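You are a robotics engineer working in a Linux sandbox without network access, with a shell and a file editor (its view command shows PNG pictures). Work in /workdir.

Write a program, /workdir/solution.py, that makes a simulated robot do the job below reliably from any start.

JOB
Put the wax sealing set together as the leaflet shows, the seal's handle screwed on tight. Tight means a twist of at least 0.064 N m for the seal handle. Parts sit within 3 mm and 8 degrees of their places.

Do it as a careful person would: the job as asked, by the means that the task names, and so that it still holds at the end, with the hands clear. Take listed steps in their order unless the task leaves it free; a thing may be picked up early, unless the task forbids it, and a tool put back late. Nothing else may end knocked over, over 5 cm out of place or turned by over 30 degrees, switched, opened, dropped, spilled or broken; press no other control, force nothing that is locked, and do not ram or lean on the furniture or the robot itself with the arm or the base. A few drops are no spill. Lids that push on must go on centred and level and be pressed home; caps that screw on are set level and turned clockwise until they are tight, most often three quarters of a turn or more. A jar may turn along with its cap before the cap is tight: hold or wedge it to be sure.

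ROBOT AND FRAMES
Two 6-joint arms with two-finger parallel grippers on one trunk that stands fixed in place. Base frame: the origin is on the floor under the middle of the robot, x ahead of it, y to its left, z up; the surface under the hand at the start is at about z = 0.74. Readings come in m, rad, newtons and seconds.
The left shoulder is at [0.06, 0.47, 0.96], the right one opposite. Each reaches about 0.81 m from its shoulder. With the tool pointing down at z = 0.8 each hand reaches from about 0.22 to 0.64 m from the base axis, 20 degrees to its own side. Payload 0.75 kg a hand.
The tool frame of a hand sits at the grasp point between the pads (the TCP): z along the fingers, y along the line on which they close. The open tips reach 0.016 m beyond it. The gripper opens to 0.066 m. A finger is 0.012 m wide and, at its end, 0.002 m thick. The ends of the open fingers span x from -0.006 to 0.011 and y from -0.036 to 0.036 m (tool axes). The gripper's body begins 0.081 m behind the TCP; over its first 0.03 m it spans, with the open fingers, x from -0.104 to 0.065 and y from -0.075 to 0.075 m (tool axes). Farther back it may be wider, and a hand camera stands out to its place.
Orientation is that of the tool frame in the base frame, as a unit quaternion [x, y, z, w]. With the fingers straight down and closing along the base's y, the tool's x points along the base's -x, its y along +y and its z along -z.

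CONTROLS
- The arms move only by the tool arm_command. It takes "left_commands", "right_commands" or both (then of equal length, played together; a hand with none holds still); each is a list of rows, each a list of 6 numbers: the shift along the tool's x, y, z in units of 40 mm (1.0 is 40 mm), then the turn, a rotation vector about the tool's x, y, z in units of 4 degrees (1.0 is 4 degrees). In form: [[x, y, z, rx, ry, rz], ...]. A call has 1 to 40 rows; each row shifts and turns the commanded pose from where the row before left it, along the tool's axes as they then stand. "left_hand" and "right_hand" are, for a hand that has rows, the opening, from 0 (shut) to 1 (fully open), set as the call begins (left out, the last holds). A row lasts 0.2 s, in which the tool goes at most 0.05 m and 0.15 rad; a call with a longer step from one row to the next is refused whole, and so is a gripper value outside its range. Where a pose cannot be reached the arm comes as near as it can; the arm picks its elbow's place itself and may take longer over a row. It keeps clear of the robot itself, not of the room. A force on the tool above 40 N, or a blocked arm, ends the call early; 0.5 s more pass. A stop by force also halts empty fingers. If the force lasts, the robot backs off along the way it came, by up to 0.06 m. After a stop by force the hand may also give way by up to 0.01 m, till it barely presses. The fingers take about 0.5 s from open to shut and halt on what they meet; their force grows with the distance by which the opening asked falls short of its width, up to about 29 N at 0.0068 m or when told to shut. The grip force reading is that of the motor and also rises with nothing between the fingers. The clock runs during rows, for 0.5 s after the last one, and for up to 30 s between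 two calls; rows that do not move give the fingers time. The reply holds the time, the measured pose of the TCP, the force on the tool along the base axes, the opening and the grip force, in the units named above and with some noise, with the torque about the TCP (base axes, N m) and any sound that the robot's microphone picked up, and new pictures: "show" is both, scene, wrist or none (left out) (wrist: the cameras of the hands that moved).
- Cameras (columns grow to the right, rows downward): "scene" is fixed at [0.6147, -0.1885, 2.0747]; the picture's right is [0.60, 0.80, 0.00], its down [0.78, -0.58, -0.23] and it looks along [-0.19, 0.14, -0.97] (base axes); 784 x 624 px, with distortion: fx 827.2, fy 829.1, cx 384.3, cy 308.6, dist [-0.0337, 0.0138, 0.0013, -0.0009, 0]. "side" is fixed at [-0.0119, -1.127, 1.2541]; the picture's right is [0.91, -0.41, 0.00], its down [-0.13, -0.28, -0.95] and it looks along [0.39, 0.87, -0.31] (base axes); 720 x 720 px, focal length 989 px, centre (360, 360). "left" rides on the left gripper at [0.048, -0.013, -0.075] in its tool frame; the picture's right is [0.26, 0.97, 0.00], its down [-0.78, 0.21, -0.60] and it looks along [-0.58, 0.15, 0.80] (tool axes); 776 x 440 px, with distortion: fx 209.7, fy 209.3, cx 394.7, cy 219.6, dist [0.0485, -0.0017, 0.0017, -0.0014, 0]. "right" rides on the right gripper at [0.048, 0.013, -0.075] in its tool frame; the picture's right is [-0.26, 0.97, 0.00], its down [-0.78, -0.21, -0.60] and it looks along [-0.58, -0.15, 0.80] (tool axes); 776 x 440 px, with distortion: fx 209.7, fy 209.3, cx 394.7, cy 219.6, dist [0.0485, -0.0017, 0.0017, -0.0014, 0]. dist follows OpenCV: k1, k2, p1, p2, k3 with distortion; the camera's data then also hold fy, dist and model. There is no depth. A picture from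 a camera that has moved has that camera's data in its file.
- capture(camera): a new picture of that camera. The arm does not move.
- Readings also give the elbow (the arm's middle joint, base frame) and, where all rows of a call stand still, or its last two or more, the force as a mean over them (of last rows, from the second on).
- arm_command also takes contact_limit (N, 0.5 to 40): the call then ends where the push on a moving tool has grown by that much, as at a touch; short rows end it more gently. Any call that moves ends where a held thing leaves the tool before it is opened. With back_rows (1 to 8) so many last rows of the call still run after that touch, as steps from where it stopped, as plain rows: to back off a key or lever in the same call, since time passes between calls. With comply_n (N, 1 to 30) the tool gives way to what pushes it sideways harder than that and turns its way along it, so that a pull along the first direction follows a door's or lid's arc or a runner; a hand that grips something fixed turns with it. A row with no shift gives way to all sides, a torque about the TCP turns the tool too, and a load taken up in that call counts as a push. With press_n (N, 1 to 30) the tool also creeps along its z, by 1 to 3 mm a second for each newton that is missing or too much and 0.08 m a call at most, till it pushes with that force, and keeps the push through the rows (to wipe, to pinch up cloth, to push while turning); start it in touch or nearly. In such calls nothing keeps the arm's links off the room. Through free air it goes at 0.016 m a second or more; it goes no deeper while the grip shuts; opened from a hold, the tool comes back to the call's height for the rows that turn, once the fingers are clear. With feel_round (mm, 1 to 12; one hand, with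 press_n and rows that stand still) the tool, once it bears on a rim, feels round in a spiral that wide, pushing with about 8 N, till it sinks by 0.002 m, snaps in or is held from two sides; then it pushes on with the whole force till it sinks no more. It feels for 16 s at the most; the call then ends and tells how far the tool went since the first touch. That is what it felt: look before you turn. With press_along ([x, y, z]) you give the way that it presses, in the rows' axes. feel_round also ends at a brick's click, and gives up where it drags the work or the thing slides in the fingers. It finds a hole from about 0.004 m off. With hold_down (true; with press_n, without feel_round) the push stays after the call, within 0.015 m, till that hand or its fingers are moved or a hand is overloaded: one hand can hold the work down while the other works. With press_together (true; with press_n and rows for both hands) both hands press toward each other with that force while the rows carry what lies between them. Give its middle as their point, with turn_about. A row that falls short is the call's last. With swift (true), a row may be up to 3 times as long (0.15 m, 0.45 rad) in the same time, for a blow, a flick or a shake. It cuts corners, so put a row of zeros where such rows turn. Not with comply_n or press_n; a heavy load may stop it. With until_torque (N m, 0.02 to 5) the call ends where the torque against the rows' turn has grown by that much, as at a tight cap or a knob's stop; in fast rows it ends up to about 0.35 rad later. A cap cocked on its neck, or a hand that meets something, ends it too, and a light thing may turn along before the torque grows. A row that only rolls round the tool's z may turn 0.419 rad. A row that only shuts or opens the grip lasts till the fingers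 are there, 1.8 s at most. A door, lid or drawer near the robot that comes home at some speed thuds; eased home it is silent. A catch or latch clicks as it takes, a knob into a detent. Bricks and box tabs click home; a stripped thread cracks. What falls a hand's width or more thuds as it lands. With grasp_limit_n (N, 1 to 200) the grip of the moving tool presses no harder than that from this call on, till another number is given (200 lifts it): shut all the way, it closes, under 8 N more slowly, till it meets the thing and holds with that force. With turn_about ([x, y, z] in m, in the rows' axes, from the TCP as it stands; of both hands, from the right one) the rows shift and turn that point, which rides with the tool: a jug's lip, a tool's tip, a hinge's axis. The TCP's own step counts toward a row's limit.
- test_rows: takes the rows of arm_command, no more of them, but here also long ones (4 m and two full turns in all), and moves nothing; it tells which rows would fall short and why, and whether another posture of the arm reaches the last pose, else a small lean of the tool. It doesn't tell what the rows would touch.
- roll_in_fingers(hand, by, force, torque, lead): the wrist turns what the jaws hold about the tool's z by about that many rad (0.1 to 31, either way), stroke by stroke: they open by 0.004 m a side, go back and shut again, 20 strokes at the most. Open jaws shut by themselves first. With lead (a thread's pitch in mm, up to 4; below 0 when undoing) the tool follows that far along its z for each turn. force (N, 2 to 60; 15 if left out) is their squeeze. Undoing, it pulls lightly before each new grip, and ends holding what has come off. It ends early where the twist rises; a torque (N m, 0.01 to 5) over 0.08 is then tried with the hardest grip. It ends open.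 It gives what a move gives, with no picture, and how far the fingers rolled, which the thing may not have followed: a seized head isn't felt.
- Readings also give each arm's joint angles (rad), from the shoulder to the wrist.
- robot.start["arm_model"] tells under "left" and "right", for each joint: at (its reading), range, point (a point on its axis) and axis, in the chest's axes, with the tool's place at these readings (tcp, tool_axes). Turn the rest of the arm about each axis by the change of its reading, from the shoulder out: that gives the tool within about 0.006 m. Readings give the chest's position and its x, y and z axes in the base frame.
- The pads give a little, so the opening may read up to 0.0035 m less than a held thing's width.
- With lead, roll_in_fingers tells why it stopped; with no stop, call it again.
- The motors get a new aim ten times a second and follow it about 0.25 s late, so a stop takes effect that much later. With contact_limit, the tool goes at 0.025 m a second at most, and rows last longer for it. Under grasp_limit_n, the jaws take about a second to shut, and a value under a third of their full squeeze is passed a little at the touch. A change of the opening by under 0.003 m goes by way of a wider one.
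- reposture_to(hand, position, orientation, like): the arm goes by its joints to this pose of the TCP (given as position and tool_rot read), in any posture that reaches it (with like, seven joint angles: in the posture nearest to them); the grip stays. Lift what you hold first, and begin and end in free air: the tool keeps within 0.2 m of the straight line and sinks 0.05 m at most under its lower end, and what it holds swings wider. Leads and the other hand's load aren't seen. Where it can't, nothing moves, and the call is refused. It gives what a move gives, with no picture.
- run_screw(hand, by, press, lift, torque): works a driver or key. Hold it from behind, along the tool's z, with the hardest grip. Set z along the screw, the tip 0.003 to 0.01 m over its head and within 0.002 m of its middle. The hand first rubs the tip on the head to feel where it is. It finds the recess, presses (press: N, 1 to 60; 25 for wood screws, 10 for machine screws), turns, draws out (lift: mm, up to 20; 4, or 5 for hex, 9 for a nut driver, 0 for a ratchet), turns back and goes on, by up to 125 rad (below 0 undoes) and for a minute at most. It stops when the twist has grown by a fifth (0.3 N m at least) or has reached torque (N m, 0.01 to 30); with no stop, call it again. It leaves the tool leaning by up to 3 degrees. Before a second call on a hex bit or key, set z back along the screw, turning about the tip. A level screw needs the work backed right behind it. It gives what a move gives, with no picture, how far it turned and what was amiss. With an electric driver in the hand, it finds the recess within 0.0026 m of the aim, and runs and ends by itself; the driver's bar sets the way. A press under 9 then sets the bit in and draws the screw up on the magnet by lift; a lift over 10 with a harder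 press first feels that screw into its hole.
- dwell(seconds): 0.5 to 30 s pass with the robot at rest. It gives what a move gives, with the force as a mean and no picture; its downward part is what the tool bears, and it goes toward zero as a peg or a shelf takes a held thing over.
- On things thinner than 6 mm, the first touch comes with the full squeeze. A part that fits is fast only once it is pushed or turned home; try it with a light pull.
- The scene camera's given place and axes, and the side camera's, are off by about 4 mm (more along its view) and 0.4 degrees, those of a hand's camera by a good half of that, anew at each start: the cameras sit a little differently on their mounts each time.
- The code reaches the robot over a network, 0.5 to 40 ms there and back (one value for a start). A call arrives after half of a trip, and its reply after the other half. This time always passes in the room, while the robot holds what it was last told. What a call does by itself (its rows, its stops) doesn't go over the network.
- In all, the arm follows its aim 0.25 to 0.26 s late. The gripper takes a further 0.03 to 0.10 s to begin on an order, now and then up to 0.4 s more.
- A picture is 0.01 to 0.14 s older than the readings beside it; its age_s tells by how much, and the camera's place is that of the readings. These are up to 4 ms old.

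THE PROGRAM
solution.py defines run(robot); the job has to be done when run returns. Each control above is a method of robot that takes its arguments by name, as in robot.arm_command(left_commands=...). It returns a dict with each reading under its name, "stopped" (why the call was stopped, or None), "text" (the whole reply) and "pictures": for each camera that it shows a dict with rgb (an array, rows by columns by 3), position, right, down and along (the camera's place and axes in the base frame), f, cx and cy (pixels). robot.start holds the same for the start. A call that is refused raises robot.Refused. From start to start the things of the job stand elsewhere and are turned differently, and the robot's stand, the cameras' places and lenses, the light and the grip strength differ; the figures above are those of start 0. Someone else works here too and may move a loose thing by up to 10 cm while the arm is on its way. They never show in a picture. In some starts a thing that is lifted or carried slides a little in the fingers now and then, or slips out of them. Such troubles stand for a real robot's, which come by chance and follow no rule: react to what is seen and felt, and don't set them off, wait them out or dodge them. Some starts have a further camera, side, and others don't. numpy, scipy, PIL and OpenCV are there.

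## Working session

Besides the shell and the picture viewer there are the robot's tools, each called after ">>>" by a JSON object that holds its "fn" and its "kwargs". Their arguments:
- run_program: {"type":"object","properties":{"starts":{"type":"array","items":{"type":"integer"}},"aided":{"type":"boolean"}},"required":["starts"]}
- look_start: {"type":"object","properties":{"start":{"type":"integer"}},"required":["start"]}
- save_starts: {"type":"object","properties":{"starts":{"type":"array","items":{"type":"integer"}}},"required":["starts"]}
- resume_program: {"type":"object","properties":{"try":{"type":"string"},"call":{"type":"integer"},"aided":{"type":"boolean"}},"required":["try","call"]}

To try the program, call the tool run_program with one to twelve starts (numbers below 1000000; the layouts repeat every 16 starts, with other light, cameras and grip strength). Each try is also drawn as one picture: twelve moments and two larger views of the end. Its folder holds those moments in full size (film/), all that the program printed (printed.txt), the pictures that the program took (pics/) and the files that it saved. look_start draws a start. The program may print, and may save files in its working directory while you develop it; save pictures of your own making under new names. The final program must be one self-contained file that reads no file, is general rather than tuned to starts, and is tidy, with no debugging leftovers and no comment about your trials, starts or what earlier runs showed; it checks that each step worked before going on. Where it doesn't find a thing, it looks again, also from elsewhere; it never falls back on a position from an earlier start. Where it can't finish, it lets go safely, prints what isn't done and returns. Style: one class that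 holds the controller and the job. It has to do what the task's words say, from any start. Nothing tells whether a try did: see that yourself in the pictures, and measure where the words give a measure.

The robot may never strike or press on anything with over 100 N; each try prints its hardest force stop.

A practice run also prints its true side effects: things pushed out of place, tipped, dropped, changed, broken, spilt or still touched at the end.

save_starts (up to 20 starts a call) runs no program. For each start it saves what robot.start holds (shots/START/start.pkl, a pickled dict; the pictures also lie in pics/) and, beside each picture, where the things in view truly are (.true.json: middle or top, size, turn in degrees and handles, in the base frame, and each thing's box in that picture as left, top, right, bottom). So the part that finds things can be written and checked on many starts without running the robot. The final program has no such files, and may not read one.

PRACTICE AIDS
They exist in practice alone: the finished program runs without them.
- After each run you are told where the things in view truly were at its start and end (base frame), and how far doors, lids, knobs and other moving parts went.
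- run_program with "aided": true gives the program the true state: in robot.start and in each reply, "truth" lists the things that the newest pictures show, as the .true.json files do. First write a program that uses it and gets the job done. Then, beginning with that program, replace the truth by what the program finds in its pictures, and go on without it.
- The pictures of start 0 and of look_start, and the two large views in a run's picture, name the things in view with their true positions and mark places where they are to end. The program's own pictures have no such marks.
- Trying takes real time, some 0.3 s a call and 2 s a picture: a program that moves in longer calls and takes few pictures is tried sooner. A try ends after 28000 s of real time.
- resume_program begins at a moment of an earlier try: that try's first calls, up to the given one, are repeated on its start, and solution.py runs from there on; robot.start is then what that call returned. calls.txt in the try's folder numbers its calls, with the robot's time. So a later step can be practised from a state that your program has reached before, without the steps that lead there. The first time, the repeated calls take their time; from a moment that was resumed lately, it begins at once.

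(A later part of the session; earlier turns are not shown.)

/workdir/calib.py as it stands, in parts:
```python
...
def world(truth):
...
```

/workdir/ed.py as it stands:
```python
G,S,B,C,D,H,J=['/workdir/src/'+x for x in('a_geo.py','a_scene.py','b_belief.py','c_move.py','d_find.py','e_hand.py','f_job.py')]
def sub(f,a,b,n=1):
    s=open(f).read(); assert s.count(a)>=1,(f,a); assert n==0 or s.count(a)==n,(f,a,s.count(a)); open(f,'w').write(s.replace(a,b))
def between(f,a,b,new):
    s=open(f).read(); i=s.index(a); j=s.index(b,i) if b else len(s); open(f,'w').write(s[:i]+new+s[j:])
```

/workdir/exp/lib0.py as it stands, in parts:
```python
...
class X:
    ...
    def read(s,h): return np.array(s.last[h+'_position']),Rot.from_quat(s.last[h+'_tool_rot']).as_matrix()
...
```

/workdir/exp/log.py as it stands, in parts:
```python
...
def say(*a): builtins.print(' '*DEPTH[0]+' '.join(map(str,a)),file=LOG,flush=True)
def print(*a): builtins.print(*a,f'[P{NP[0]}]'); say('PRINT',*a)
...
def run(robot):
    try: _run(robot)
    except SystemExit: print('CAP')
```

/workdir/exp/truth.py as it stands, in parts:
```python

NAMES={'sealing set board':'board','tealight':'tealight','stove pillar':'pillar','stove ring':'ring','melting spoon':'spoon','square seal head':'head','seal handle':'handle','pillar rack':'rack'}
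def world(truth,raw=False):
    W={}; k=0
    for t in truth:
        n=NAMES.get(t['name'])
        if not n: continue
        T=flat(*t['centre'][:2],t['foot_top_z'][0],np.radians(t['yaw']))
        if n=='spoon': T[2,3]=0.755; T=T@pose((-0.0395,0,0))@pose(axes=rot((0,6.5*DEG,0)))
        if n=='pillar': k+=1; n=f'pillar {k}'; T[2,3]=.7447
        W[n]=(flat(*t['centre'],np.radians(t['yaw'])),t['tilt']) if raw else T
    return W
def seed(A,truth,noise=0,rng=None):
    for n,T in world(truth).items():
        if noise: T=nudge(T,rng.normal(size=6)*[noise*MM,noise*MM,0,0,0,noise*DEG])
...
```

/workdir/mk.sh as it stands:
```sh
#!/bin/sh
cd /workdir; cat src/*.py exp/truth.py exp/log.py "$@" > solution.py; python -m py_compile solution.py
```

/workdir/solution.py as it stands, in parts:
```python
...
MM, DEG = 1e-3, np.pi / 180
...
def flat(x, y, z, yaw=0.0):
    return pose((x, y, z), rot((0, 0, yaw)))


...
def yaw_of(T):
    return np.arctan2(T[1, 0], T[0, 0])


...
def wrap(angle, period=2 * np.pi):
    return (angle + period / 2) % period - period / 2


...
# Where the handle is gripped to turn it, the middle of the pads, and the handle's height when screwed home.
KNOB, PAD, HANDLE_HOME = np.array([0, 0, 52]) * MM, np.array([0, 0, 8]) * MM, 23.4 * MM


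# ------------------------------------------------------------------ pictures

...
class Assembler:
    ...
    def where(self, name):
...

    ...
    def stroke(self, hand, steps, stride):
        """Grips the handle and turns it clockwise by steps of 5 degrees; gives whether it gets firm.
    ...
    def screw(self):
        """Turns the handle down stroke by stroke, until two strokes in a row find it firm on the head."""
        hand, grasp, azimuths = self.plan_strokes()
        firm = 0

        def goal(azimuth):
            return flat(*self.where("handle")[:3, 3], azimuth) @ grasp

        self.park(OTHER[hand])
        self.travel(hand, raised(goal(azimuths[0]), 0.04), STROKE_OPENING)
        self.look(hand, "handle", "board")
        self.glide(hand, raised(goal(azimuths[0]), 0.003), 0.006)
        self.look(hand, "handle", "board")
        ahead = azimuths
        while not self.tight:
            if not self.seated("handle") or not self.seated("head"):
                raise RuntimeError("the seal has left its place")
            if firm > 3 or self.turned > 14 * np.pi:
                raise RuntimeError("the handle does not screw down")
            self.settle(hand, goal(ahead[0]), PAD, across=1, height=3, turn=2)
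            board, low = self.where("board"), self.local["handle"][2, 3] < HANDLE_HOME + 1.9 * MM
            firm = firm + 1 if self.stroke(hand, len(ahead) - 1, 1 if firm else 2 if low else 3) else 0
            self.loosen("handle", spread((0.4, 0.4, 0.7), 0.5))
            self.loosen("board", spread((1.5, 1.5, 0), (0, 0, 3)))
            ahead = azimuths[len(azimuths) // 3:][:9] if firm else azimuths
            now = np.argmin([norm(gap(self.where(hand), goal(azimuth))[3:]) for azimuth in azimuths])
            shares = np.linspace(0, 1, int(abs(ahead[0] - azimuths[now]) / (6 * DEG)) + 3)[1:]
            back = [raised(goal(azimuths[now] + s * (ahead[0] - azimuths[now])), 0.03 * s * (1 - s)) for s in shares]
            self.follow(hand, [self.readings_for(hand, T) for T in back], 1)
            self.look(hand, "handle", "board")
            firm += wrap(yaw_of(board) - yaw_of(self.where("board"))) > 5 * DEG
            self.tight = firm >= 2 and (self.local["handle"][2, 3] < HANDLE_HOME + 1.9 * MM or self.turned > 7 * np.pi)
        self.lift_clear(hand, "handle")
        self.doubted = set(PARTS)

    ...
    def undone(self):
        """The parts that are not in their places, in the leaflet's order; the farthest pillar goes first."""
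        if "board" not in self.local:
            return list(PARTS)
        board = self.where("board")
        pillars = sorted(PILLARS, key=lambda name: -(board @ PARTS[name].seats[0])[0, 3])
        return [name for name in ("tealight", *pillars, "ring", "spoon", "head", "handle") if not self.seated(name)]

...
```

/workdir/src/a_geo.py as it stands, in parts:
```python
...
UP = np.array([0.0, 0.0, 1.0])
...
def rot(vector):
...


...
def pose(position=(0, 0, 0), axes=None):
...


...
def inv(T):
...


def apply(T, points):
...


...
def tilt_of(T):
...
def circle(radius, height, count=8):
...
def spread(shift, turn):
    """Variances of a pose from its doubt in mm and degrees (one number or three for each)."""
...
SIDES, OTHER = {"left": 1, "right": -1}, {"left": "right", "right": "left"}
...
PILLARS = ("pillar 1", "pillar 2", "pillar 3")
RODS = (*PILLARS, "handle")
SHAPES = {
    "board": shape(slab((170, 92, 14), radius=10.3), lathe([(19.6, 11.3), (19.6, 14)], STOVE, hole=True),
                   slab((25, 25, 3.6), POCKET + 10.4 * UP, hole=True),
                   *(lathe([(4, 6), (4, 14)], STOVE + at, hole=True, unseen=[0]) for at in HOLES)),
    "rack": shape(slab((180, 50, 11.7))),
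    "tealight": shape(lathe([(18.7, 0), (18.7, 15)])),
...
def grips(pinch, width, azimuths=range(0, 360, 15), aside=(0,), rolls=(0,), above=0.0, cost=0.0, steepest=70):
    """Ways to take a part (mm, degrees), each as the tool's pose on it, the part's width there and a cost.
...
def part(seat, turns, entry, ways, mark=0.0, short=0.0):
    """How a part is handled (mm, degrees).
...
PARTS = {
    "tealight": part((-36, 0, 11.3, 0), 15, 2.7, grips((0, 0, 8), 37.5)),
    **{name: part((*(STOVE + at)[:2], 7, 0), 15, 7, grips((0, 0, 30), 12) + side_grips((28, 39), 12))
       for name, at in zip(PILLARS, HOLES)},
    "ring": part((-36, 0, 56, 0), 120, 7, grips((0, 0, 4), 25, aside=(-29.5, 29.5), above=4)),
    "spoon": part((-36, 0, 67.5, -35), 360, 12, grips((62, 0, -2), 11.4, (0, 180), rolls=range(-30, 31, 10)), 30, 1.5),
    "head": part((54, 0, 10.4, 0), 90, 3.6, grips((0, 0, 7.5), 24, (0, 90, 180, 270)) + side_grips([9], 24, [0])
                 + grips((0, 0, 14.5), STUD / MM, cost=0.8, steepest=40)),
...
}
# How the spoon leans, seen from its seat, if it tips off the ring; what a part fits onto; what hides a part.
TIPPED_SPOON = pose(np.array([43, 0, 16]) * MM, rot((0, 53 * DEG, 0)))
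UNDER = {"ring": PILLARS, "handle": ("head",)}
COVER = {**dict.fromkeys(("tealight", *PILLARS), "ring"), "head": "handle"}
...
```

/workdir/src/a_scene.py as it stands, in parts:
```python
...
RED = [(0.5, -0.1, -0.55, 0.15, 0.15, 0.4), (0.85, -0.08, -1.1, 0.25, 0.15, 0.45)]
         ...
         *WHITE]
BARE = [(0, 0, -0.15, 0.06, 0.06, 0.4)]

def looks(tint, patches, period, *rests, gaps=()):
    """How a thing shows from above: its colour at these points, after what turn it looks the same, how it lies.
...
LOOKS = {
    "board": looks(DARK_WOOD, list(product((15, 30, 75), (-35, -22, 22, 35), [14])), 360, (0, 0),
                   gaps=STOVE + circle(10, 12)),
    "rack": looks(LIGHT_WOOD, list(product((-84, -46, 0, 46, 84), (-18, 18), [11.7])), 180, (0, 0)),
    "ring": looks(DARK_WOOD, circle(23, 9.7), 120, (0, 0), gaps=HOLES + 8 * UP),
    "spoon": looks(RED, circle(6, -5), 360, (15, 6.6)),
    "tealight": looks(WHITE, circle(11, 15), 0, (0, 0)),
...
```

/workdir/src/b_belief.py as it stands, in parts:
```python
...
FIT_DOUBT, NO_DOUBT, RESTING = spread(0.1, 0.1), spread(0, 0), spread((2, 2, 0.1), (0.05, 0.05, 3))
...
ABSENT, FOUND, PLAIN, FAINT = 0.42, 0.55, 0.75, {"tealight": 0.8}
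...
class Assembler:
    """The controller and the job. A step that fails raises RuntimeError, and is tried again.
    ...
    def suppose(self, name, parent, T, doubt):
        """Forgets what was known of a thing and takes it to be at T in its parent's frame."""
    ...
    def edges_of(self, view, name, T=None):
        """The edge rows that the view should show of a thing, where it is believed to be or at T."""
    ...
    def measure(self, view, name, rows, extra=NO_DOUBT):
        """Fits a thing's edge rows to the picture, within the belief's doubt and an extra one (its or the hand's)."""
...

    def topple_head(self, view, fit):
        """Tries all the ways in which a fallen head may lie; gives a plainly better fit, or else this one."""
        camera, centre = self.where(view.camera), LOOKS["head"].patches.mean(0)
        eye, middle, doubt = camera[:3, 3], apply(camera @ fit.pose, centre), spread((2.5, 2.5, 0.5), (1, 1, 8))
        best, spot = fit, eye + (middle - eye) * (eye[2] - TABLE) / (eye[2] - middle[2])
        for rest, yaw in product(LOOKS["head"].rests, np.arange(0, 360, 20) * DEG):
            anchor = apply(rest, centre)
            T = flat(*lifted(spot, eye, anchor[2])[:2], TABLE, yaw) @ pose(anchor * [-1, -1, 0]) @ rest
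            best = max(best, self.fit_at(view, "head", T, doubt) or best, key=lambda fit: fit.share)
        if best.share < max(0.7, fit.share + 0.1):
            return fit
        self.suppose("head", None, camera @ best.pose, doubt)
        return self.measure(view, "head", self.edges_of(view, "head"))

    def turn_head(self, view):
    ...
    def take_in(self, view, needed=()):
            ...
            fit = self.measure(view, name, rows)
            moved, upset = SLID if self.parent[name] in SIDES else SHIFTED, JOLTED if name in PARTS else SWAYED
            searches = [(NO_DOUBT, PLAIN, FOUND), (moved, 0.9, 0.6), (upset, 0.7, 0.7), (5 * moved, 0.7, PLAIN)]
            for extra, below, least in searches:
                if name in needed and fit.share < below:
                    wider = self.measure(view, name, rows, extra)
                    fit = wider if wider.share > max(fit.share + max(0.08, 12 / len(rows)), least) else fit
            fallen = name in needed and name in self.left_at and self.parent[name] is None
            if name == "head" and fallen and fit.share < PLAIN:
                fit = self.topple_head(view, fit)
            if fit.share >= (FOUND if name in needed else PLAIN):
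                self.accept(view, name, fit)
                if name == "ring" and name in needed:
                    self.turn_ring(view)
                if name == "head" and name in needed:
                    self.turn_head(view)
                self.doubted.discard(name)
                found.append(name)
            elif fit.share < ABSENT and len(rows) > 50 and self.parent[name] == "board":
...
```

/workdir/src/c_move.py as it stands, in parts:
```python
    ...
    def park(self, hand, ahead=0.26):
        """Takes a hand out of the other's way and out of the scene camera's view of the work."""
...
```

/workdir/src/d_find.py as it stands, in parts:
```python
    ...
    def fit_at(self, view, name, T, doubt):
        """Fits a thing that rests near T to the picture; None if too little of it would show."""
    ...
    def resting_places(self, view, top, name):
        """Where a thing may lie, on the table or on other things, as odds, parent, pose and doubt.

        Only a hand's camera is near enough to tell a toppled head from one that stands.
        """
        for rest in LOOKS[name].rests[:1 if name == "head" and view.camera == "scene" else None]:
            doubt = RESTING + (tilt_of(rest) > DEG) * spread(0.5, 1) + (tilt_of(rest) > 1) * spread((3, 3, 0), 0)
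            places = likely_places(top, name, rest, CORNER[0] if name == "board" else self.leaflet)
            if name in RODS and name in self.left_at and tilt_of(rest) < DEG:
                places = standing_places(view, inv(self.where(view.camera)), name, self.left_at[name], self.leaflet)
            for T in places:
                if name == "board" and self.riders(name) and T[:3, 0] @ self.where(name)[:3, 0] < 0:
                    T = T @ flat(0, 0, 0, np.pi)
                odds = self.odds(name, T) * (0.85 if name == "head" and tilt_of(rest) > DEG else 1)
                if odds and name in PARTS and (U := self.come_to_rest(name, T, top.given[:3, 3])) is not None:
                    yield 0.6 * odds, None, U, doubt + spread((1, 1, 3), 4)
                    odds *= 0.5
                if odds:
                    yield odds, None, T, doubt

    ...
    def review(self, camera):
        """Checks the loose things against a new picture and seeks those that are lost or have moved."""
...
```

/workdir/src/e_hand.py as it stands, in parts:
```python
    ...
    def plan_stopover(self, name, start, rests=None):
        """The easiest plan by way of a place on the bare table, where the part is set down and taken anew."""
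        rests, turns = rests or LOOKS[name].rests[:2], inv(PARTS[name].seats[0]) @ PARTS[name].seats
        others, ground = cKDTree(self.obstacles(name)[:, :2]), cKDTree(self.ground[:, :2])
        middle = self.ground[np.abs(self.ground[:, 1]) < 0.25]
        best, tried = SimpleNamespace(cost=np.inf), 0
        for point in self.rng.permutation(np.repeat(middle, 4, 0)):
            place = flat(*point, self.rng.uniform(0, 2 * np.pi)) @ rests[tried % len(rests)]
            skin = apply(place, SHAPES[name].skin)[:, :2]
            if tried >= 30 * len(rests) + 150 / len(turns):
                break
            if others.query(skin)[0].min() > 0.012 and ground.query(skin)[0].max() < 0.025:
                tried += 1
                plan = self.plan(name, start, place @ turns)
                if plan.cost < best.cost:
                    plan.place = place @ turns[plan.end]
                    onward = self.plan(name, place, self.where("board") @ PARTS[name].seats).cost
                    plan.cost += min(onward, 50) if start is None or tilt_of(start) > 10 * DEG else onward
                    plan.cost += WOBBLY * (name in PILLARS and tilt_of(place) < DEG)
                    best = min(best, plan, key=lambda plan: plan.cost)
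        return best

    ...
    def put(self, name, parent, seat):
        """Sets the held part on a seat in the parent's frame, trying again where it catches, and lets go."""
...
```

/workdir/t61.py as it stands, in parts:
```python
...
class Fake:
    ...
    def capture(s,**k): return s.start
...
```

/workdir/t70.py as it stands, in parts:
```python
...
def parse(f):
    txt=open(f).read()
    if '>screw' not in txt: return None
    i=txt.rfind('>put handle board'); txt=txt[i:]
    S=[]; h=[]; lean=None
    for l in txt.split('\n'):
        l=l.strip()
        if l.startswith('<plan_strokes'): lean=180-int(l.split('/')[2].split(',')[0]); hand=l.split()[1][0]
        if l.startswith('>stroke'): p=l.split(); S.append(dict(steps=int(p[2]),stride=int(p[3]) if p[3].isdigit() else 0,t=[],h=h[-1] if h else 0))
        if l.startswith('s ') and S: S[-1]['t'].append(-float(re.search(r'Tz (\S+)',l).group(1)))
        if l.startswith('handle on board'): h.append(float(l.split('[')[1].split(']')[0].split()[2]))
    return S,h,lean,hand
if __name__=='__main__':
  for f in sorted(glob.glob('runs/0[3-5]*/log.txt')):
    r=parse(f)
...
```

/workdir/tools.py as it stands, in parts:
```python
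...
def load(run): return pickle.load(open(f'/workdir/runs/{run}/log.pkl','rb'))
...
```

```bash
cd /workdir && sed -i 's/lean=None$/lean=hand=None/; s/runs\/0\[3-5\]\*/runs\/0[3-5]*/' t70.py && python t70.py | cut -c1-130 | awk '$1>=34'; echo; for d in runs/038_* runs/043_* runs/050_*; do python - "$d" <<'E'
import sys,glob,os
d=sys.argv[1]; L=[l.split() for l in open(d+'/calls.txt') if l.split()[0].isdigit()]
c=[int(l[0]) for l in L if l[-1]=='capture']
print(d[5:], [b-a for a,b in zip(c,c[1:])][-20:])
E
done
```

```text
035 175 r lean 0 x180 before 1440 free 29+-23 h 27.3>23.2 [311] [126 284]
035 176 r lean 30 x110 before 1400 free 42+-47 h 26.9>23.2 [ 29  94 123 180] [113 217]
035 177 r lean 20 x135 before 1350 free 25+-34 h 27.0>23.1 [135 142  78 254] [223]
035 178 r lean 25 x140 before 1440 free 38+-43 h 27.0>23.3 [123 229] [265]
035 180 r lean 20 x150 before 1350 free 33+-36 h 27.1>23.3 [  2  49  98 198] [204]
035 182 r lean 0 x180 before 1440 free 31+-31 h 26.9>23.2 [171] [ 96 174]
035 183 r lean 25 x120 before 1440 free -10+-31 h 26.7>23.3 [126  79 173] [ 97 215]
039 206 r lean 35 x100 before 1400 free 30+-32 h 26.5>23.7 [ 98 129 166 237] [ 32  80 104 194]
039 222 r lean 35 x100 before 1400 free 40+-31 h 26.4>23.1 [123 151 169 199] [ 56  42 138 189]
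042 108 l lean 40 x90 before 1350 free 32+-29 h 27.1>23.3 [ 39  75  87 241] [ 66  56  82 231]
042 110 r lean 35 x100 before 1400 free 31+-28 h 27.1>23.1 [ 87  98 102 133] [ 74 126 130 124]
042 146 r lean 25 x140 before 1300 free 25+-38 h 27.0>23.0 [ 84 112 157 189] [224]
042 206 r lean 35 x100 before 1500 free 26+-32 h 26.6>23.1 [ 11  45 152 185] [132 144  97]
042 207 r lean 0 x180 before 1440 free 30+-23 h 27.0>23.1 [180] [ 98 184]
042 209 r lean 20 x135 before 1335 free 42+-41 h 27.1>23.1 [ 38  84 153 344] [153 147  93]
042 84 r lean 15 x140 before 1400 free 30+-28 h 26.4>23.2 [ 54  66 155 220] [ 90 172]
042 89 l lean 0 x180 before 1440 free 38+-26 h 26.9>23.7 [147 166 196] [138  82 237]
051 1086 r lean 35 x100 before 1400 free 50+-26 h 25.9>22.9 [101 105 147 158] [144  94  60 153]

038_start200 [3, 5, 5, 3, 6, 15, 5, 5, 3, 19, 20, 19, 18, 19, 24, 27, 26, 7, 10, 8]
038_start201 [3, 3, 6, 5, 3, 9, 13, 5, 5, 3, 20, 19, 19, 18, 20, 24, 25, 24, 8, 4]
038_start202 [12, 4, 3, 5, 11, 5, 5, 3, 18, 16, 17, 19, 17, 17, 21, 22, 21, 17, 7, 4]
038_start203 [7, 25, 5, 5, 3, 16, 16, 15, 15, 15, 18, 19, 21, 18, 20, 18, 21, 8, 10, 4]
038_start204 [3, 13, 12, 12, 12, 12, 15, 12, 12, 14, 13, 15, 15, 15, 15, 15, 15, 12, 11, 5]
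038_start205 [12, 13, 13, 17, 13, 14, 14, 15, 17, 15, 15, 14, 16, 10, 17, 7, 17, 18, 11, 8]
038_start206 [3, 6, 6, 3, 6, 3, 4, 3, 4, 3, 3, 6, 6, 3, 6, 3, 4, 3, 4, 3]
038_start207 [3, 12, 4, 3, 10, 14, 5, 5, 3, 18, 20, 22, 19, 19, 18, 25, 25, 12, 11, 8]
038_start208 [5, 8, 5, 5, 3, 15, 15, 15, 15, 14, 16, 14, 18, 22, 18, 19, 18, 8, 13, 8]
038_start209 [3, 3, 10, 15, 5, 5, 3, 17, 16, 18, 18, 16, 22, 20, 21, 20, 21, 13, 18, 8]
038_start210 [5, 3, 5, 7, 5, 5, 3, 18, 17, 18, 16, 16, 21, 20, 20, 23, 22, 11, 12, 8]
038_start211 [3, 6, 5, 3, 5, 9, 5, 5, 3, 19, 19, 18, 18, 18, 23, 23, 23, 21, 9, 8]
043_start300 [12, 15, 13, 16, 12, 12, 12, 12, 12, 17, 15, 15, 15, 16, 15, 15, 15, 14, 9, 6]
043_start301 [15, 12, 12, 12, 12, 12, 12, 14, 14, 12, 14, 16, 17, 14, 15, 14, 14, 16, 12, 8]
043_start302 [5, 3, 14, 15, 13, 16, 13, 14, 17, 16, 18, 17, 17, 15, 19, 18, 17, 19, 10, 8]
043_start303 [3, 9, 4, 3, 3, 8, 5, 5, 3, 20, 20, 22, 20, 19, 24, 28, 27, 9, 9, 8]
043_start304 [10, 5, 5, 3, 15, 14, 15, 14, 14, 16, 14, 16, 18, 20, 18, 17, 18, 18, 12, 8]
043_start305 [5, 3, 4, 12, 5, 5, 3, 16, 15, 15, 18, 15, 15, 24, 21, 21, 22, 20, 9, 8]
043_start306 [5, 3, 6, 10, 5, 5, 3, 16, 16, 16, 15, 17, 17, 17, 21, 20, 20, 21, 11, 8]
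043_start307 [6, 5, 3, 5, 16, 5, 5, 3, 18, 19, 18, 17, 23, 22, 22, 23, 22, 10, 8, 8]
043_start308 [5, 3, 4, 11, 5, 5, 3, 19, 17, 20, 22, 20, 20, 21, 22, 21, 24, 11, 8, 8]
043_start309 [3, 11, 5, 3, 6, 11, 5, 5, 3, 20, 18, 18, 20, 19, 29, 24, 25, 9, 9, 8]
043_start310 [3, 4, 13, 3, 3, 5, 7, 5, 5, 3, 21, 19, 18, 20, 26, 26, 26, 27, 8, 8]
043_start311 [3, 3, 8, 5, 5, 3, 18, 15, 15, 14, 14, 16, 20, 21, 18, 20, 19, 19, 11, 8]
050_start1012 [12, 5, 3, 4, 9, 5, 5, 3, 17, 17, 16, 21, 18, 17, 16, 21, 21, 15, 9, 8]
050_start1024 [9, 5, 5, 3, 14, 15, 14, 14, 14, 14, 15, 17, 18, 18, 18, 17, 18, 11, 10, 8]
050_start1031 [3, 6, 6, 3, 6, 3, 4, 3, 4, 3, 3, 6, 6, 3, 6, 3, 4, 3, 4, 3]
050_start1064 [3, 3, 5, 5, 3, 4, 7, 5, 5, 3, 19, 19, 20, 21, 22, 25, 24, 27, 9, 8]
050_start1086 [5, 3, 3, 11, 3, 3, 7, 7, 5, 5, 3, 14, 14, 17, 16, 16, 16, 13, 17, 8]
050_start306 [5, 3, 10, 7, 5, 5, 3, 18, 19, 16, 17, 17, 18, 21, 20, 20, 20, 11, 15, 8]
```

```bash
cd /workdir && cat > t71.py <<'E'
from t70 import *
tots=[]; nf=ns=nw=0
for f in sorted(glob.glob('runs/0[3-5]*/log.txt')):
    if int(f[5:8])<32: continue
    r=parse(f)
    if not r or len(r[0])<4: continue
    S,h,lean,hand=r; tot=0; ev=[]
    for i,s in enumerate(S):
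        t=s['t'][:-1] if int(f[5:8])>=32 else s['t']; made=0; last=0; tw=[0]*4
        for x in t:
            made=min(s['steps'],made+(s['stride'] if last<70 else 1)); last=x-30; tw.append(last)
        tot+=5*made
        strong=max(tw)>=140; weak=np.convolve(tw,np.ones(4)/4,'valid').max()>=70
        if strong or weak: ev.append(f"{tot}{'S' if strong else 'w'}")
        if tot<1350: nf+=1; ns+=strong; nw+=weak and not strong
    print(f[5:-8].replace('_start',' '),lean,' '.join(ev),end=' | ')
print(); print(nf,ns,nw)
E
python t71.py
```

```text
032 111 0 1455S 1465S | 032 127 0 1450S 1460S | 032 128 30 230w 690w 805w 1445S 1465S | 032 129 20 800w 1440S 1445S | 032 130 20 1450S 1455S | 032 131 10 1465S 1485S | 032 132 15 1450S 1485S | 032 135 25 690w 1150w 1465S 1480S | 032 138 15 1465S 1470S | 032 140 40 525S 1445S 1455S | 032 141 40 1460S 1480S | 032 142 35 1460S 1485S | 033 135 30 1475S 1480S | 033 146 25 1260w 1475S 1485S | 033 147 15 1455S 1465S | 033 149 0 1455S 1470S | 033 150 0 1440S 1445S | 033 151 30 1040S 1435S 1455S | 033 152 0 1440w 1460S 1465S | 033 153 0 1450S 1455S | 033 155 30 390w 1470S 1475S | 033 163 10 1455S 1470S | 033 172 40 180w 270S 670w 850S 1340w 1465S 1475S | 035 175 0 1450S 1460S | 035 176 30 220S 370S 1455S 1465S | 035 177 20 1460S 1465S | 035 178 25 135S 1450S 1455S | 035 180 20 1460S 1465S | 035 182 0 1450S 1460S | 035 183 25 1465S 1475S | 039 206 35 1490S 1520S | 039 222 35 1455S 1480S | 042 108 40 1440S 1470S | 042 110 35 1485w 1525w | 042 146 25 1120w 1440S 1445S | 042 206 35 1545S 1560w | 042 207 0 1450S 1460S | 042 209 20 270w 850S 1290w 1455S 1470w | 042 84 15 1435S 1445S | 042 89 0 1460S 1475S | 051 1086 35 1445w 1470w | 
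412 8 14
```

```bash
cd /workdir && python - <<'E'
from ed import *
sub(G,'''KNOB, PAD, HANDLE_HOME = np.array([0, 0, 52]) * MM, np.array([0, 0, 8]) * MM, 23.4 * MM
''','''KNOB, PAD, HANDLE_HOME = np.array([0, 0, 52]) * MM, np.array([0, 0, 8]) * MM, 23.4 * MM
# How far the handle turns freely on the stud before it meets the head (rad).
THREAD = 3.95 * 2 * np.pi
''')
sub(J,'''        """Turns the handle down stroke by stroke, until two strokes in a row find it firm on the head."""
''','''        """Turns the handle down stroke by stroke, until two strokes in a row find it firm at the thread's end.

        Short of that end it takes six in a row, as a leaning hand also feels it as a twist when it cants the handle.
        A board that turns along is a sign of firmness too.
        """
''')
sub(J,'''            return flat(*self.where("handle")[:3, 3], azimuth) @ grasp

''','''            return flat(*self.where("handle")[:3, 3], azimuth) @ grasp

        def low():
            return self.local["handle"][2, 3] < HANDLE_HOME + 1.9 * MM or self.turned > THREAD - np.pi

''')
sub(J,'if firm > 3 or self.turned > 14 * np.pi:','if firm >= 6 or self.turned > THREAD + 4 * np.pi:')
sub(J,'''            board, low = self.where("board"), self.local["handle"][2, 3] < HANDLE_HOME + 1.9 * MM
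            firm = firm + 1 if self.stroke(hand, len(ahead) - 1, 1 if firm else 2 if low else 3) else 0
''','''            board = self.where("board")
            signs = int(self.stroke(hand, len(ahead) - 1, 1 if firm else 2 if low() else 3))
''')
sub(J,'[:9] if firm else azimuths','[:9] if signs else azimuths')
sub(J,'''            firm += wrap(yaw_of(board) - yaw_of(self.where("board"))) > 5 * DEG
            self.tight = firm >= 2 and (self.local["handle"][2, 3] < HANDLE_HOME + 1.9 * MM or self.turned > 7 * np.pi)
''','''            signs += wrap(yaw_of(board) - yaw_of(self.where("board"))) > 5 * DEG
            firm = firm + signs * (3 if self.turned > THREAD else 1) if signs else 0
            self.tight = firm >= 6 and low()
''')
E
python - <<'E'
import glob,re,collections
n=0;c=collections.Counter();seen=set()
for f in sorted(glob.glob('/workdir/runs/0[2-5]*/log.txt')):
    sol=open(f.replace('log.txt','solution.py')).read()
    forced=not sol.rstrip().endswith("print('CAP')")
    txt=open(f).read(); ev=[]
    for m in re.finditer(r'left the tool|slipped from',txt):
        if 'PRINT' not in txt[txt.rfind('\n',0,m.start()):m.start()]: continue
        t=re.findall(r'>take (\w+)',txt[:m.start()]); ev.append(t[-1] if t else '?')
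    if not forced:
        n+=1
        if ev: print(f[14:-8],ev)
print(n)
E
cat exp/drop.py exp/tumble2.py; grep -l "left the tool" runs/038*/printed.txt runs/043*/printed.txt runs/050*/printed.txt
```

```text
021_start0 ['pillar']
021_start17 ['spoon']
021_start19 ['pillar']
021_start9 ['ring']
028_start75 ['spoon']
028_start94 ['head', 'head']
030_start109 ['ring']
032_start131 ['spoon']
032_start132 ['spoon']
032_start142 ['head', 'head', 'head']
033_start156 ['pillar', 'spoon', 'head']
039_start222 ['head']
042_start84 ['pillar', 'head']
105


# ---- practice: let each rod fall once, soon after it is lifted, and stop when it is in its place
_travel=Assembler.travel; _undone=Assembler.undone; DROPPED=set(); RNG=np.random.default_rng(int(time.time()*1e3)%100000)
ONLY=('pillar','handle'); CAP=1500
def travel(s,hand,goal,width=None):
    n=s.held(hand)
    if n and n.startswith(ONLY) and n not in DROPPED:
        DROPPED.add(n); T=s.where(hand); far=RNG.choice([0,.03,.08])
        if far: _travel(s,hand,nudge(T,np.r_[unit(gap(T,goal)[:3]*[1,1,0])*far+.01*UP,0,0,0]))
        w=s.width(hand); s.grip(hand,w+.002); s.glide(hand,nudge(s.where(hand),np.r_[RNG.normal(size=2)*.008,.035,0,0,0]),.04); s.grip(hand,0)
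        raise RuntimeError('DROP '+n)
    return _travel(s,hand,goal,width)
def undone(s):
    u=[n for n in _undone(s) if n.startswith(ONLY+('head',))]
    s.tight=not u; return u
Assembler.travel=travel; Assembler.undone=undone


# ---- practice: when its turn comes, let the head fall tilted, then see whether the job gets done
_adv=Assembler.advance; DONE=[]; RNG=np.random.default_rng(int(time.time()*1e3)%100000); CAP=1100
_undone=Assembler.undone
def undone(s):
    u=[n for n in _undone(s) if n=='head']
    if not u: s.finish=lambda:None; say('END',SIM[0],0); s.park('left'); s.park('right'); raise SystemExit
    return u
Assembler.undone=undone
def advance(s):
    if not DONE and not s.lost and len(s.aligned)==2 and s.undone()[:1]==['head'] and not any(map(s.held,SIDES)):
        best=SimpleNamespace(cost=np.inf); others=cKDTree(s.obstacles('head')[:,:2]); turns=inv(PARTS['head'].seats[0])@PARTS['head'].seats
        pitch=RNG.choice([65,70]); height=RNG.choice([.06,.08])
        for p in RNG.permutation(s.ground)[:200]:
            if others.query(p[:2])[0]>.03 and abs(p[1])<.2 and p[0]>.38:
                place=flat(*p,RNG.uniform(0,6.28))@pose((0,0,height),rot((0,pitch*DEG,0)))
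                plan=s.plan('head',s.where('head'),place@turns)
                if plan.cost<best.cost: best=plan; best.place=place@turns[plan.end]
        say('tumble',pitch,height,best.cost)
        if best.cost<20 and s.take('head',best):
            DONE.append(1); h=best.hand
            s.travel(h,best.place@inv(s.local['head']))
            s.grip(h,s.width(h)+.012); s.glide(h,raised(s.where(h),.06)); s.grip(h,0)
            raise RuntimeError(f'DROP {pitch} {height}')
        return
    _adv(s)
Assembler.advance=advance
runs/038_start206/printed.txt
runs/038_start210/printed.txt
runs/050_start1031/printed.txt
```

```bash
cd /workdir && export OMP_NUM_THREADS=1 OPENBLAS_NUM_THREADS=1 && sed -n 400,560p src/a_geo.py; python - <<'E'
import cv2,numpy as np
d='runs/050_start1031/pics/'
for f,c,t in (('343_right.png',(446,286),(400,250)),('365_right.png',(441,281),(400,250))):
    im=cv2.GaussianBlur(cv2.imread(d+f)[::-1,::-1,::-1].astype(np.float32),(0,0),.6); C=np.log(im+8)@np.array([[1,0,0],[-1,-1,1],[0,1,0]]); C-=C[t[1],t[0]]
    print(np.round([C[c[1]+dy,c[0]+dx] for dx in (-6,0,6) for dy in (-6,0,6)],2).tolist())
E
```

```text
    x, y = np.clip(points[..., 0] / z, -3, 3), np.clip(points[..., 1] / z, -3, 3)
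    k1, k2, p1, p2, k3 = view.dist
    r = x * x + y * y
    gain = 1 + r * (k1 + r * (k2 + r * k3))
    return np.stack([x * gain + 2 * p1 * x * y + p2 * (r + 2 * x * x),
                     y * gain + 2 * p2 * x * y + p1 * (r + 2 * y * y)], -1) * view.focal + view.centre


def shows(view, pixels):
    index = np.clip(np.rint(pixels), 0, view.size - 1).astype(int)
    return ((pixels > 3) & (pixels < view.size - 4)).all(-1) & (view.masked[index[..., 1], index[..., 0]] == 0)


def mask_hull(view, points, margin):
    hull = cv2.convexHull(np.rint(project(view, points.reshape(-1, 3))).astype(np.int32))
    cv2.fillConvexPoly(view.masked, hull, 1)
    cv2.polylines(view.masked, [hull], True, 1, 2 * margin + 1)


def outline(view, body, T, others=()):
    """The edges that the view shows of a shape at T (camera frame), as rows of point, tangent, outward."""
    eye = inv(T)[:3, 3]
    stride = max(1, round(2.4 * norm(eye - (body.low + body.high) / 2) / view.focal[0] / MM))
    rims = body.rims[::stride]
    one, other = (((eye - rims[:, 0]) * rims[:, k]).sum(1) > 0 for k in (2, 3))
    border = one != other
    edge = border | (one & other & (rims[:, 4, 0] > 0))
    rows = np.stack([rims[:, 0], rims[:, 1], (rims[:, 2] + rims[:, 3]) * border[:, None]], 1)[edge]
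    rows = np.concatenate([rows] + [f[::stride] for piece in body.pieces for f in piece.flanks(eye)])
    seen = apply(T, rows[:, 0])
    rows = rows[(seen[:, 2] > 0.02) & shows(view, project(view, seen))]
    for blocker, U in [(body, T), *others]:
        back = inv(U)
        rows = rows[~hidden_by(blocker, apply(back @ T, rows[:, 0]), back[:3, 3])]
    if len(rows) < 2:
        return rows
    pixels, normals = edge_pixels(view, T, rows)
    a, b = cKDTree(pixels).query_pairs(3.2, output_type="ndarray").T
    aside = np.abs(((pixels[a] - pixels[b]) * normals[a]).sum(1))
    behind = np.abs(((rows[a, 0] - rows[b, 0]) * unit(eye - rows[a, 0])).sum(1))
    twins = (np.abs((normals[a] * normals[b]).sum(1)) > 0.9) & ((aside > 0.6) | (behind > 2 * stride * MM))
    blurred = np.r_[a[twins], b[twins]]
    return np.delete(rows, blurred[norm(rows[blurred, 2]) == 0], 0)


def edge_pixels(view, T, rows):
    """Where edge rows fall in the picture, and their normals there, pointing out of the shape."""
    pixels, ahead, out = (project(view, apply(T, rows[:, 0] + step * 1e-4)) for step in (0, rows[:, 1], rows[:, 2]))
    normals = unit(ahead - pixels)[:, ::-1] * [1, -1]
    return pixels, normals * np.where(((out - pixels) * normals).sum(1) < 0, -1, 1)[:, None]


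def find_edges(view, pixels, normals, reach):
    """For each pixel the offset of the likeliest edge along its normal, and that edge's strength."""
    offsets = np.arange(-reach - 1, reach + 1.01, 0.5)
    profile = 0
    for side in (-0.7, 0.7):
        at = (pixels + side * normals[:, ::-1] * [1, -1])[:, None] + normals[:, None] * offsets[:, None]
        profile = profile + cv2.remap(view.tones, at.astype(np.float32), None, cv2.INTER_CUBIC,
                                      borderMode=cv2.BORDER_REPLICATE) / 2
    scale = 2 * np.sqrt(np.maximum(profile.mean(1, keepdims=True), 0) + 8)
    strength = norm((profile[:, 2:] - profile[:, :-2]) / scale)
    middle = strength[:, 1:-1]
    peak = (middle >= strength[:, :-2]) & (middle > strength[:, 2:])
    best = (peak * np.sqrt(middle) * np.exp(-0.5 * (offsets[2:-2] / (0.6 * reach)) ** 2)).argmax(1)
    index = np.arange(len(pixels))
    a, b, c = (strength[index, best + k] for k in range(3))
    between = np.clip(0.25 * (c - a) / np.maximum(2 * b - a - c, 1e-6), -0.25, 0.25)
    return offsets[best + 2] + between, b * peak[index, best]


def edge_maps(view, blur):
    """How much each pixel looks like an edge, as a vector at twice the angle of the edge's normal."""
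    if not view.maps:
        roots = np.sqrt(view.tones + 8)
        dx, dy = cv2.Sobel(roots, -1, 1, 0, scale=1 / 8), cv2.Sobel(roots, -1, 0, 1, scale=1 / 8)
        xx, xy, yy = (cv2.transform(a * b, np.ones((1, 3))) for a, b in ((dx, dx), (dx, dy), (dy, dy)))
        strength = np.sqrt(xx + yy) + 1e-6
        gain = strength / (strength + 0.35) / (cv2.magnitude(xx - yy, 2 * xy) + 1e-6)
        gain *= np.minimum(strength / cv2.dilate(strength, np.ones((3, 3))), 1) ** 2 * (view.masked == 0)
        view.maps[0] = np.dstack([(xx - yy) * gain, 2 * xy * gain])
    if blur not in view.maps:
        view.maps[blur] = cv2.GaussianBlur(view.maps[0], (0, 0), blur) * (1 + blur)
    return view.maps[blur]


def edge_scores(view, poses, rows, blur):
    """How well the edge rows fit the picture at each of many poses (camera frame)."""
    turn, shift = poses[:, :3, :3].transpose(0, 2, 1), poses[:, None, :3, 3]
    pixels = project(view, rows[:, 0] @ turn + shift)
    x, y = np.moveaxis(unit(project(view, (rows[:, 0] + 1e-4 * rows[:, 1]) @ turn + shift) - pixels), -1, 0)
    found = cv2.remap(edge_maps(view, blur), pixels.astype(np.float32), None, cv2.INTER_LINEAR)
    return np.maximum(found[..., 0] * (y * y - x * x) - found[..., 1] * 2 * x * y, -0.05).mean(1)


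def nudged_poses(T, steps):
    poses = np.tile(T, (len(steps), 1, 1))
    poses[:, :3, :3] = Rotation.from_rotvec(steps[:, 3:]).as_matrix() @ T[:3, :3]
    poses[:, :3, 3] += steps[:, :3]
    return poses


def search_edges(view, T, rows, doubt, pixels, rng):
    """The step from T, drawn by its doubt (that many pixels wide), at which the edge rows fit best."""
    rows = rows[::max(1, len(rows) // 70)]
    root = np.linalg.cholesky(doubt)
    best, width, count = np.zeros((1, 6)), 1.2, int(np.clip(250 * pixels, 400, 3000))
    while True:
        draws = np.r_[best, best[rng.integers(len(best), size=count)] + width * rng.normal(size=(count, 6))]
        blur = int(np.clip(round(width * pixels / 3), 1, 3))
        scores = edge_scores(view, nudged_poses(T, draws @ root.T), rows, blur) - 0.002 * (draws ** 2).sum(1)
        best = draws[np.argsort(-scores)[:12]]
        if width * pixels < 1.0:
            return root @ best[0]
        width, count = width * 0.45, max(400, count * 2 // 3)


def pixel_slopes(view, T, rows, normals):
    """How far each edge row moves along its normal in the picture for a step of T."""
    points = apply(T, rows[:, 0])
    slopes = np.column_stack([((project(view, points + step) - project(view, points)) * normals).sum(1) / 1e-5
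                              for step in np.eye(3) * 1e-5])
    return np.c_[slopes, np.cross(points - T[:3, 3], slopes)]


def fit_edges(view, T, rows, doubt, step):
    """Refines the step from T; gives it, the picture's information on it, and the share of edges found."""
    prior = np.zeros((7, 7))
    prior[:6, :6], prior[6, 6] = np.linalg.inv(doubt), 1 / 0.25 ** 2
    guess, border = np.r_[step, 0.0], norm(rows[:, 2]) > 0
    for reach in (3, 2, 1.5):
        U = nudge(T, guess[:6])
        pixels, normals = edge_pixels(view, U, rows)
        slopes = np.c_[pixel_slopes(view, U, rows, normals), border]
        offsets, strength = find_edges(view, pixels, normals, reach)
        wanted = offsets + slopes[:, :6] @ guess[:6]
        trust = np.clip(strength / 0.25 - 0.6, 0, 1) / (0.3 ** 2 * max(2, len(rows) / 40))
        for _ in range(3):
            misses = wanted - slopes @ guess
            weights = trust / (1 + (misses / (reach / 3)) ** 2) ** 2
            information = slopes.T @ (slopes * weights[:, None])
            guess = np.linalg.solve(information + prior, slopes.T @ (weights * wanted))
    swell = information[:6, 6]
    return (guess[:6], information[:6, :6] - np.outer(swell, swell) / (information[6, 6] + prior[6, 6]),
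            np.mean((np.abs(misses) < 0.8) & (strength > 0.25)))


def locate(view, T, rows, doubt, rng):
    """Finds edge rows near the pose T (camera frame): the pose, the information on it, the share of edges."""
    doubt = doubt + spread(0.1, 0.1)
    slopes = pixel_slopes(view, T, rows, edge_pixels(view, T, rows)[1])
    pixels = np.sqrt(np.mean((slopes @ doubt * slopes).sum(1)))
    step = search_edges(view, T, rows, doubt, pixels, rng) if pixels > 0.9 else np.zeros(6)
    step, information, share = fit_edges(view, T, rows, doubt, step)
    return SimpleNamespace(pose=nudge(T, step), information=information, share=share)
[[0.52, -0.5, -0.77], [0.54, -0.51, -1.1], [0.58, -0.57, -1.25], [0.43, -0.41, -0.35], [0.21, -0.18, 0.17], [0.59, -0.57, -1.19], [0.54, -0.53, -0.7], [0.34, -0.31, -0.07], [0.62, -0.59, -1.08]]
[[0.44, -0.44, -0.62], [0.53, -0.55, -1.15], [0.58, -0.6, -1.27], [0.31, -0.3, -0.08], [0.21, -0.19, 0.04], [0.59, -0.59, -1.22], [0.52, -0.53, -0.71], [0.36, -0.35, -0.18], [0.64, -0.63, -1.17]]
```

```bash
cd /workdir && export OMP_NUM_THREADS=1 OPENBLAS_NUM_THREADS=1 && python - <<'E'
from ed import *
sub(S,'''BARE = [(0, 0''','''COPPER = [(0.5, -0.5, -0.75, 0.13, 0.13, 0.45)]
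BARE = [(0, 0''')
sub(S,'"spoon": looks(RED, circle(6, -5), 360, (15, 6.6)),','"spoon": looks(RED + COPPER, circle(6, -5), 360, (15, 6.6), (1.8, 184.9)),')
sub(G,'''RODS = (*PILLARS, "handle")
''','''RODS, TUMBLERS = (*PILLARS, "handle"), ("head", "spoon")
''')
sub(G,'''grips((62, 0, -2), 11.4, (0, 180), rolls=range(-30, 31, 10)), 30, 1.5),''','''grips((62, 0, -2), 11.4, (0, 180), rolls=range(-30, 31, 10))
                  + grips((62, 0, -3.8), 11.4, [180], rolls=range(150, 211, 10), steepest=55), 30, 1.5),''')
sub(G,'''# How the spoon leans, seen from its seat, if it tips off the ring; what a part fits onto; what hides a part.
TIPPED_SPOON = pose(np.array([43, 0, 16]) * MM, rot((0, 53 * DEG, 0)))
''','''# How the spoon leans if it tips off the ring (seen from its seat), and when stood on its rim to right itself.
TIPPED_SPOON = pose(np.array([43, 0, 16]) * MM, rot((0, 53 * DEG, 0)))
REARED_SPOON = [pose(20 * MM * UP, rot((0, -pitch * DEG, 0))) for pitch in (60, 68)]
# What a part fits onto, and what hides a part.
''')
sub(B,'''    def topple_head(self, view, fit):
        """Tries all the ways in which a fallen head may lie; gives a plainly better fit, or else this one."""
        camera, centre = self.where(view.camera), LOOKS["head"].patches.mean(0)
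''','''    def topple(self, view, name, fit):
        """Tries all the ways in which a fallen part may lie; gives a plainly better fit, or else this one."""
        camera, centre = self.where(view.camera), LOOKS[name].patches.mean(0)
''')
sub(B,'product(LOOKS["head"].rests,','product(LOOKS[name].rests,')
sub(B,'self.fit_at(view, "head", T, doubt) or best','self.fit_at(view, name, T, doubt) or best')
sub(B,'''        self.suppose("head", None, camera @ best.pose, doubt)
        return self.measure(view, "head", self.edges_of(view, "head"))
''','''        self.suppose(name, None, camera @ best.pose, doubt)
        return self.measure(view, name, self.edges_of(view, name))
''')
sub(B,'''            if name == "head" and fallen and fit.share < PLAIN:
                fit = self.topple_head(view, fit)
''','''            if name in TUMBLERS and fallen and fit.share < PLAIN:
                fit = self.topple(view, name, fit)
''')
sub(D,"tell a toppled head from one that stands.","tell whether the head or the spoon is right side up.")
sub(D,'[:1 if name == "head" and view.camera','[:1 if name in TUMBLERS and view.camera')
sub(D,'(0.85 if name == "head" and tilt_of(rest) > DEG else 1)','(0.85 if name in TUMBLERS and tilt_of(rest) > 1 else 1)')
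sub(H,'''        """The easiest plan by way of a place on the bare table, where the part is set down and taken anew."""
        rests, turns = rests or LOOKS[name].rests[:2], inv(PARTS[name].seats[0]) @ PARTS[name].seats
''','''        """The easiest plan by way of a place on the bare table, where the part is set down and taken anew.

        An overturned spoon is stood on its rim there, leaning so that it settles right side up.
        """
        overturned = name == "spoon" and start is not None and tilt_of(start) > np.pi / 2
        rests = REARED_SPOON if overturned else rests or LOOKS[name].rests[:1 if name == "spoon" else 2]
        turns = inv(PARTS[name].seats[0]) @ PARTS[name].seats
''')
sub(H,'''            place = flat(*point, self.rng.uniform(0, 2 * np.pi)) @ rests[tried % len(rests)]
            skin = apply(place, SHAPES[name].skin)[:, :2]
''','''            site = flat(*point, self.rng.uniform(0, 2 * np.pi))
            place = site @ rests[tried % len(rests)]
            skin = apply(site if overturned else place, SHAPES[name].skin)[:, :2]
''')
E
python - <<'E'
import json
for f in ('343_right','356_right','359_right','365_right'):
    print(json.load(open(f'/workdir/runs/050_start1031/pics/{f}.json'))['position'])
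E
sed -n 290,302p runs/050_start1031/calls.txt; cat exp/tip.py; cat exp/e_jit.py | head -20
```

```text
[0.276, -0.2218, 0.9884]
[0.331, -0.3395, 0.8584]
[0.3324, -0.346, 0.8344]
[0.2744, -0.2244, 0.9844]
290 358.8 s capture
291 360.2 s arm_command
292 361.3 s dwell
293 361.3 s capture
294 362.1 s arm_command
295 363.6 s arm_command
296 365.2 s arm_command
297 366.2 s dwell
298 366.2 s capture
299 368.2 s arm_command
300 369.7 s arm_command
301 370.4 s reposture_to
302 371.9 s arm_command

_rel=Assembler.release
PARTS['spoon'].short=0.009
def _release(self,name,parent):
    if name=='spoon' and parent: PARTS['spoon'].short=0.0015
    return _rel(self,name,parent)
Assembler.release=_release
_sink=Assembler.sink
def _sink2(self,hand,goal,point,entry,across):
    return _sink(self,hand,goal,point,entry,across)
_put=Assembler.put
def _put2(self,name,parent,seat):
    if name=='spoon' and parent and PARTS['spoon'].short>0.005:
        hand=self.parent[name]; self.park(OTHER[hand])
        goal=lambda h: raised(self.where(parent)@seat,h)@inv(self.local[name])
        self.travel(hand,goal(.03)); self.look(hand,name,parent); self.glide(hand,goal(.015),.005); self.look(hand,name,parent)
        self.settle(hand,goal(.008),self.local[name][:3,3],.8,1); self.release(name,parent)
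        self.local[name]=seat.copy(); self.grip(hand,self.width(hand)+RELEASE); self.lift_clear(hand,name); self.look(hand,name); return
    return _put(self,name,parent,seat)
Assembler.put=_put2

def run(robot):
    A=Assembler(robot); h='right'; A.leaflet=.7
    A.travel(h,pointing((.5,-.1,.86),1.57,.26)); q0=A.joints[h].copy(); a0=A.aim[h].copy(); out=[]
    def step(tag,dq,still=0):
        A.send(h,[A.aim[h]+np.array(dq)*1e-3],still); out.append((tag,(A.aim[h]-a0)*1e3,(A.joints[h]-q0)*1e3))
    for _ in range(8): step('zero',[0]*6)
    for j,s in ((2,1),(2,-1),(4,1),(4,-1),(3,1),(3,-1),(0,1),(0,-1)):
        for _ in range(14): step(f'{j}{s:+}',np.eye(6)[j]*s*(1 if j==0 else 2))
    for _ in range(14): step('still',np.eye(6)[2]*2,3)
    for k in range(8): step('sh',np.eye(6)[1]*(-25 if k%2==0 else 25))
    pickle.dump(out,open('jit.pkl','wb'))
```

```bash
cd /workdir && cat > exp/over.py <<'E'


# ---- practice: lay the spoon upside down, then see whether it gets righted
_adv=Assembler.advance; DONE=[]; CAP=900
Assembler.undone=lambda s:['spoon']
_take=Assembler.take
def take(s,name,plan):
    if DONE and tilt_of(s.where(name))<.5 and len(DONE)>1:
        print('RIGHTED'); s.park('left'); s.park('right'); raise SystemExit
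    over=tilt_of(s.where(name))>2
    r=_take(s,name,plan)
    if r and over: DONE.append(2)
    return r
Assembler.take=take
def advance(s):
    if not DONE and not s.lost and len(s.aligned)==2 and not any(map(s.held,SIDES)):
        plan=s.plan_stopover('spoon',s.where('spoon')@pose(axes=rot((0,4*DEG,0))),[pose(20*MM*UP,rot((0,-p*DEG,0))) for p in (115,125)])
        if s.take('spoon',plan):
            DONE.append(1)
            try: s.put('spoon',None,plan.place)
            except RuntimeError as e: say('put:',e)
            s.lost.add('spoon'); raise RuntimeError('OVERTURNED')
        return
    _adv(s)
Assembler.advance=advance
E
cat > exp/res1031.py <<'E'


# ---- practice: go on from a finished stove
_run2=Assembler.run
def run2(s):
    W=world(s.robot.capture(camera='scene')['truth'])
    s.suppose('board',None,W['board'],RESTING); s.lost.discard('board'); s.leaflet=.6
    for n in ('tealight',*PILLARS,'ring'): s.suppose(n,'board',PARTS[n].seats[0],spread(.4,.7)); s.lost.discard(n); s.left_at[n]=s.where(n)[:3,3]
    s.left_at['spoon']=np.array([.37,-.17,.8]); s.review('scene')
    _run2(s)
Assembler.run=run2
E
./mk.sh exp/res1031.py
```

```text
(no output)
```

>>> {"fn": "resume_program", "kwargs": {"try": "050_start1031", "call": 317, "aided": true}}

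```text
start 1031: the program ran to its end; ended at 1191 s after 542 calls; force stops 0; side effects: none; picture: runs/052_start1031/film.png
truly, at the start (base frame, m): sealing set board middle [0.52, 0.003, 0.747], turned -90.0 degrees; tealight middle [0.489, 0.216, 0.747], turned 53.0 degrees; stove pillar middle [0.403, 0.176, 0.773], turned -92.0 degrees; stove pillar middle [0.401, 0.13, 0.773], turned -92.0 degrees; stove pillar middle [0.399, 0.084, 0.773], turned -92.0 degrees; stove ring middle [0.491, -0.225, 0.745], turned -129.0 degrees; melting spoon middle [0.351, -0.201, 0.748], turned -96.0 degrees; square seal head middle [0.367, -0.07, 0.75], turned 110.0 degrees; seal handle middle [0.425, 0.275, 0.773], turned -82.0 degrees; pillar rack middle [0.4, 0.107, 0.746], turned -92.0 degrees; sealing set leaflet middle [0.685, -0.053, 0.873], turned -88.0 degrees; letter-m type block middle [0.426, 0.33, 0.752], turned -87.0 degrees; letter-t type block middle [0.411, 0.41, 0.752], turned -85.0 degrees; letter-u type block middle [0.511, 0.335, 0.752], turned -94.0 degrees; maple washi roll middle [0.306, -0.454, 0.755], turned -90.0 degrees
truly, at the end (base frame, m): sealing set board middle [0.52, 0.001, 0.747], turned -91.0 degrees; tealight middle [0.52, 0.036, 0.759], turned -19.0 degrees; stove pillar middle [0.506, 0.064, 0.775], turned -102.0 degrees; stove pillar middle [0.551, 0.036, 0.775], turned -124.0 degrees; stove pillar middle [0.505, 0.01, 0.775], turned -80.0 degrees; stove ring middle [0.521, 0.037, 0.801], turned 149.0 degrees; melting spoon middle [0.498, 0.005, 0.805], turned -125.0 degrees; square seal head middle [0.519, -0.053, 0.761], turned 176.0 degrees; seal handle middle [0.519, -0.053, 0.797], turned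 -120.0 degrees; maple washi roll middle [0.306, -0.454, 0.755], turned -90.0 degrees; spotted washi roll middle [0.306, -0.527, 0.747], turned -90.0 degrees; letter-w type block middle [0.376, 0.483, 0.752], turned -86.0 degrees; daisy washi roll middle [0.379, -0.454, 0.747], turned -90.0 degrees; locking wedge middle [0.361, 0.55, 0.75], turned -10.0 degrees; maple washi roll middle [0.379, -0.527, 0.747], turned -90.0 degrees; letter-t type block middle [0.411, 0.41, 0.752], turned -85.0 degrees
Step failed: not where it should be: spoon [P6]
Step failed: not where it should be: spoon [P11]
Step failed: not where it should be: spoon [P22]
The set is together and the handle is tight. [P76]
```

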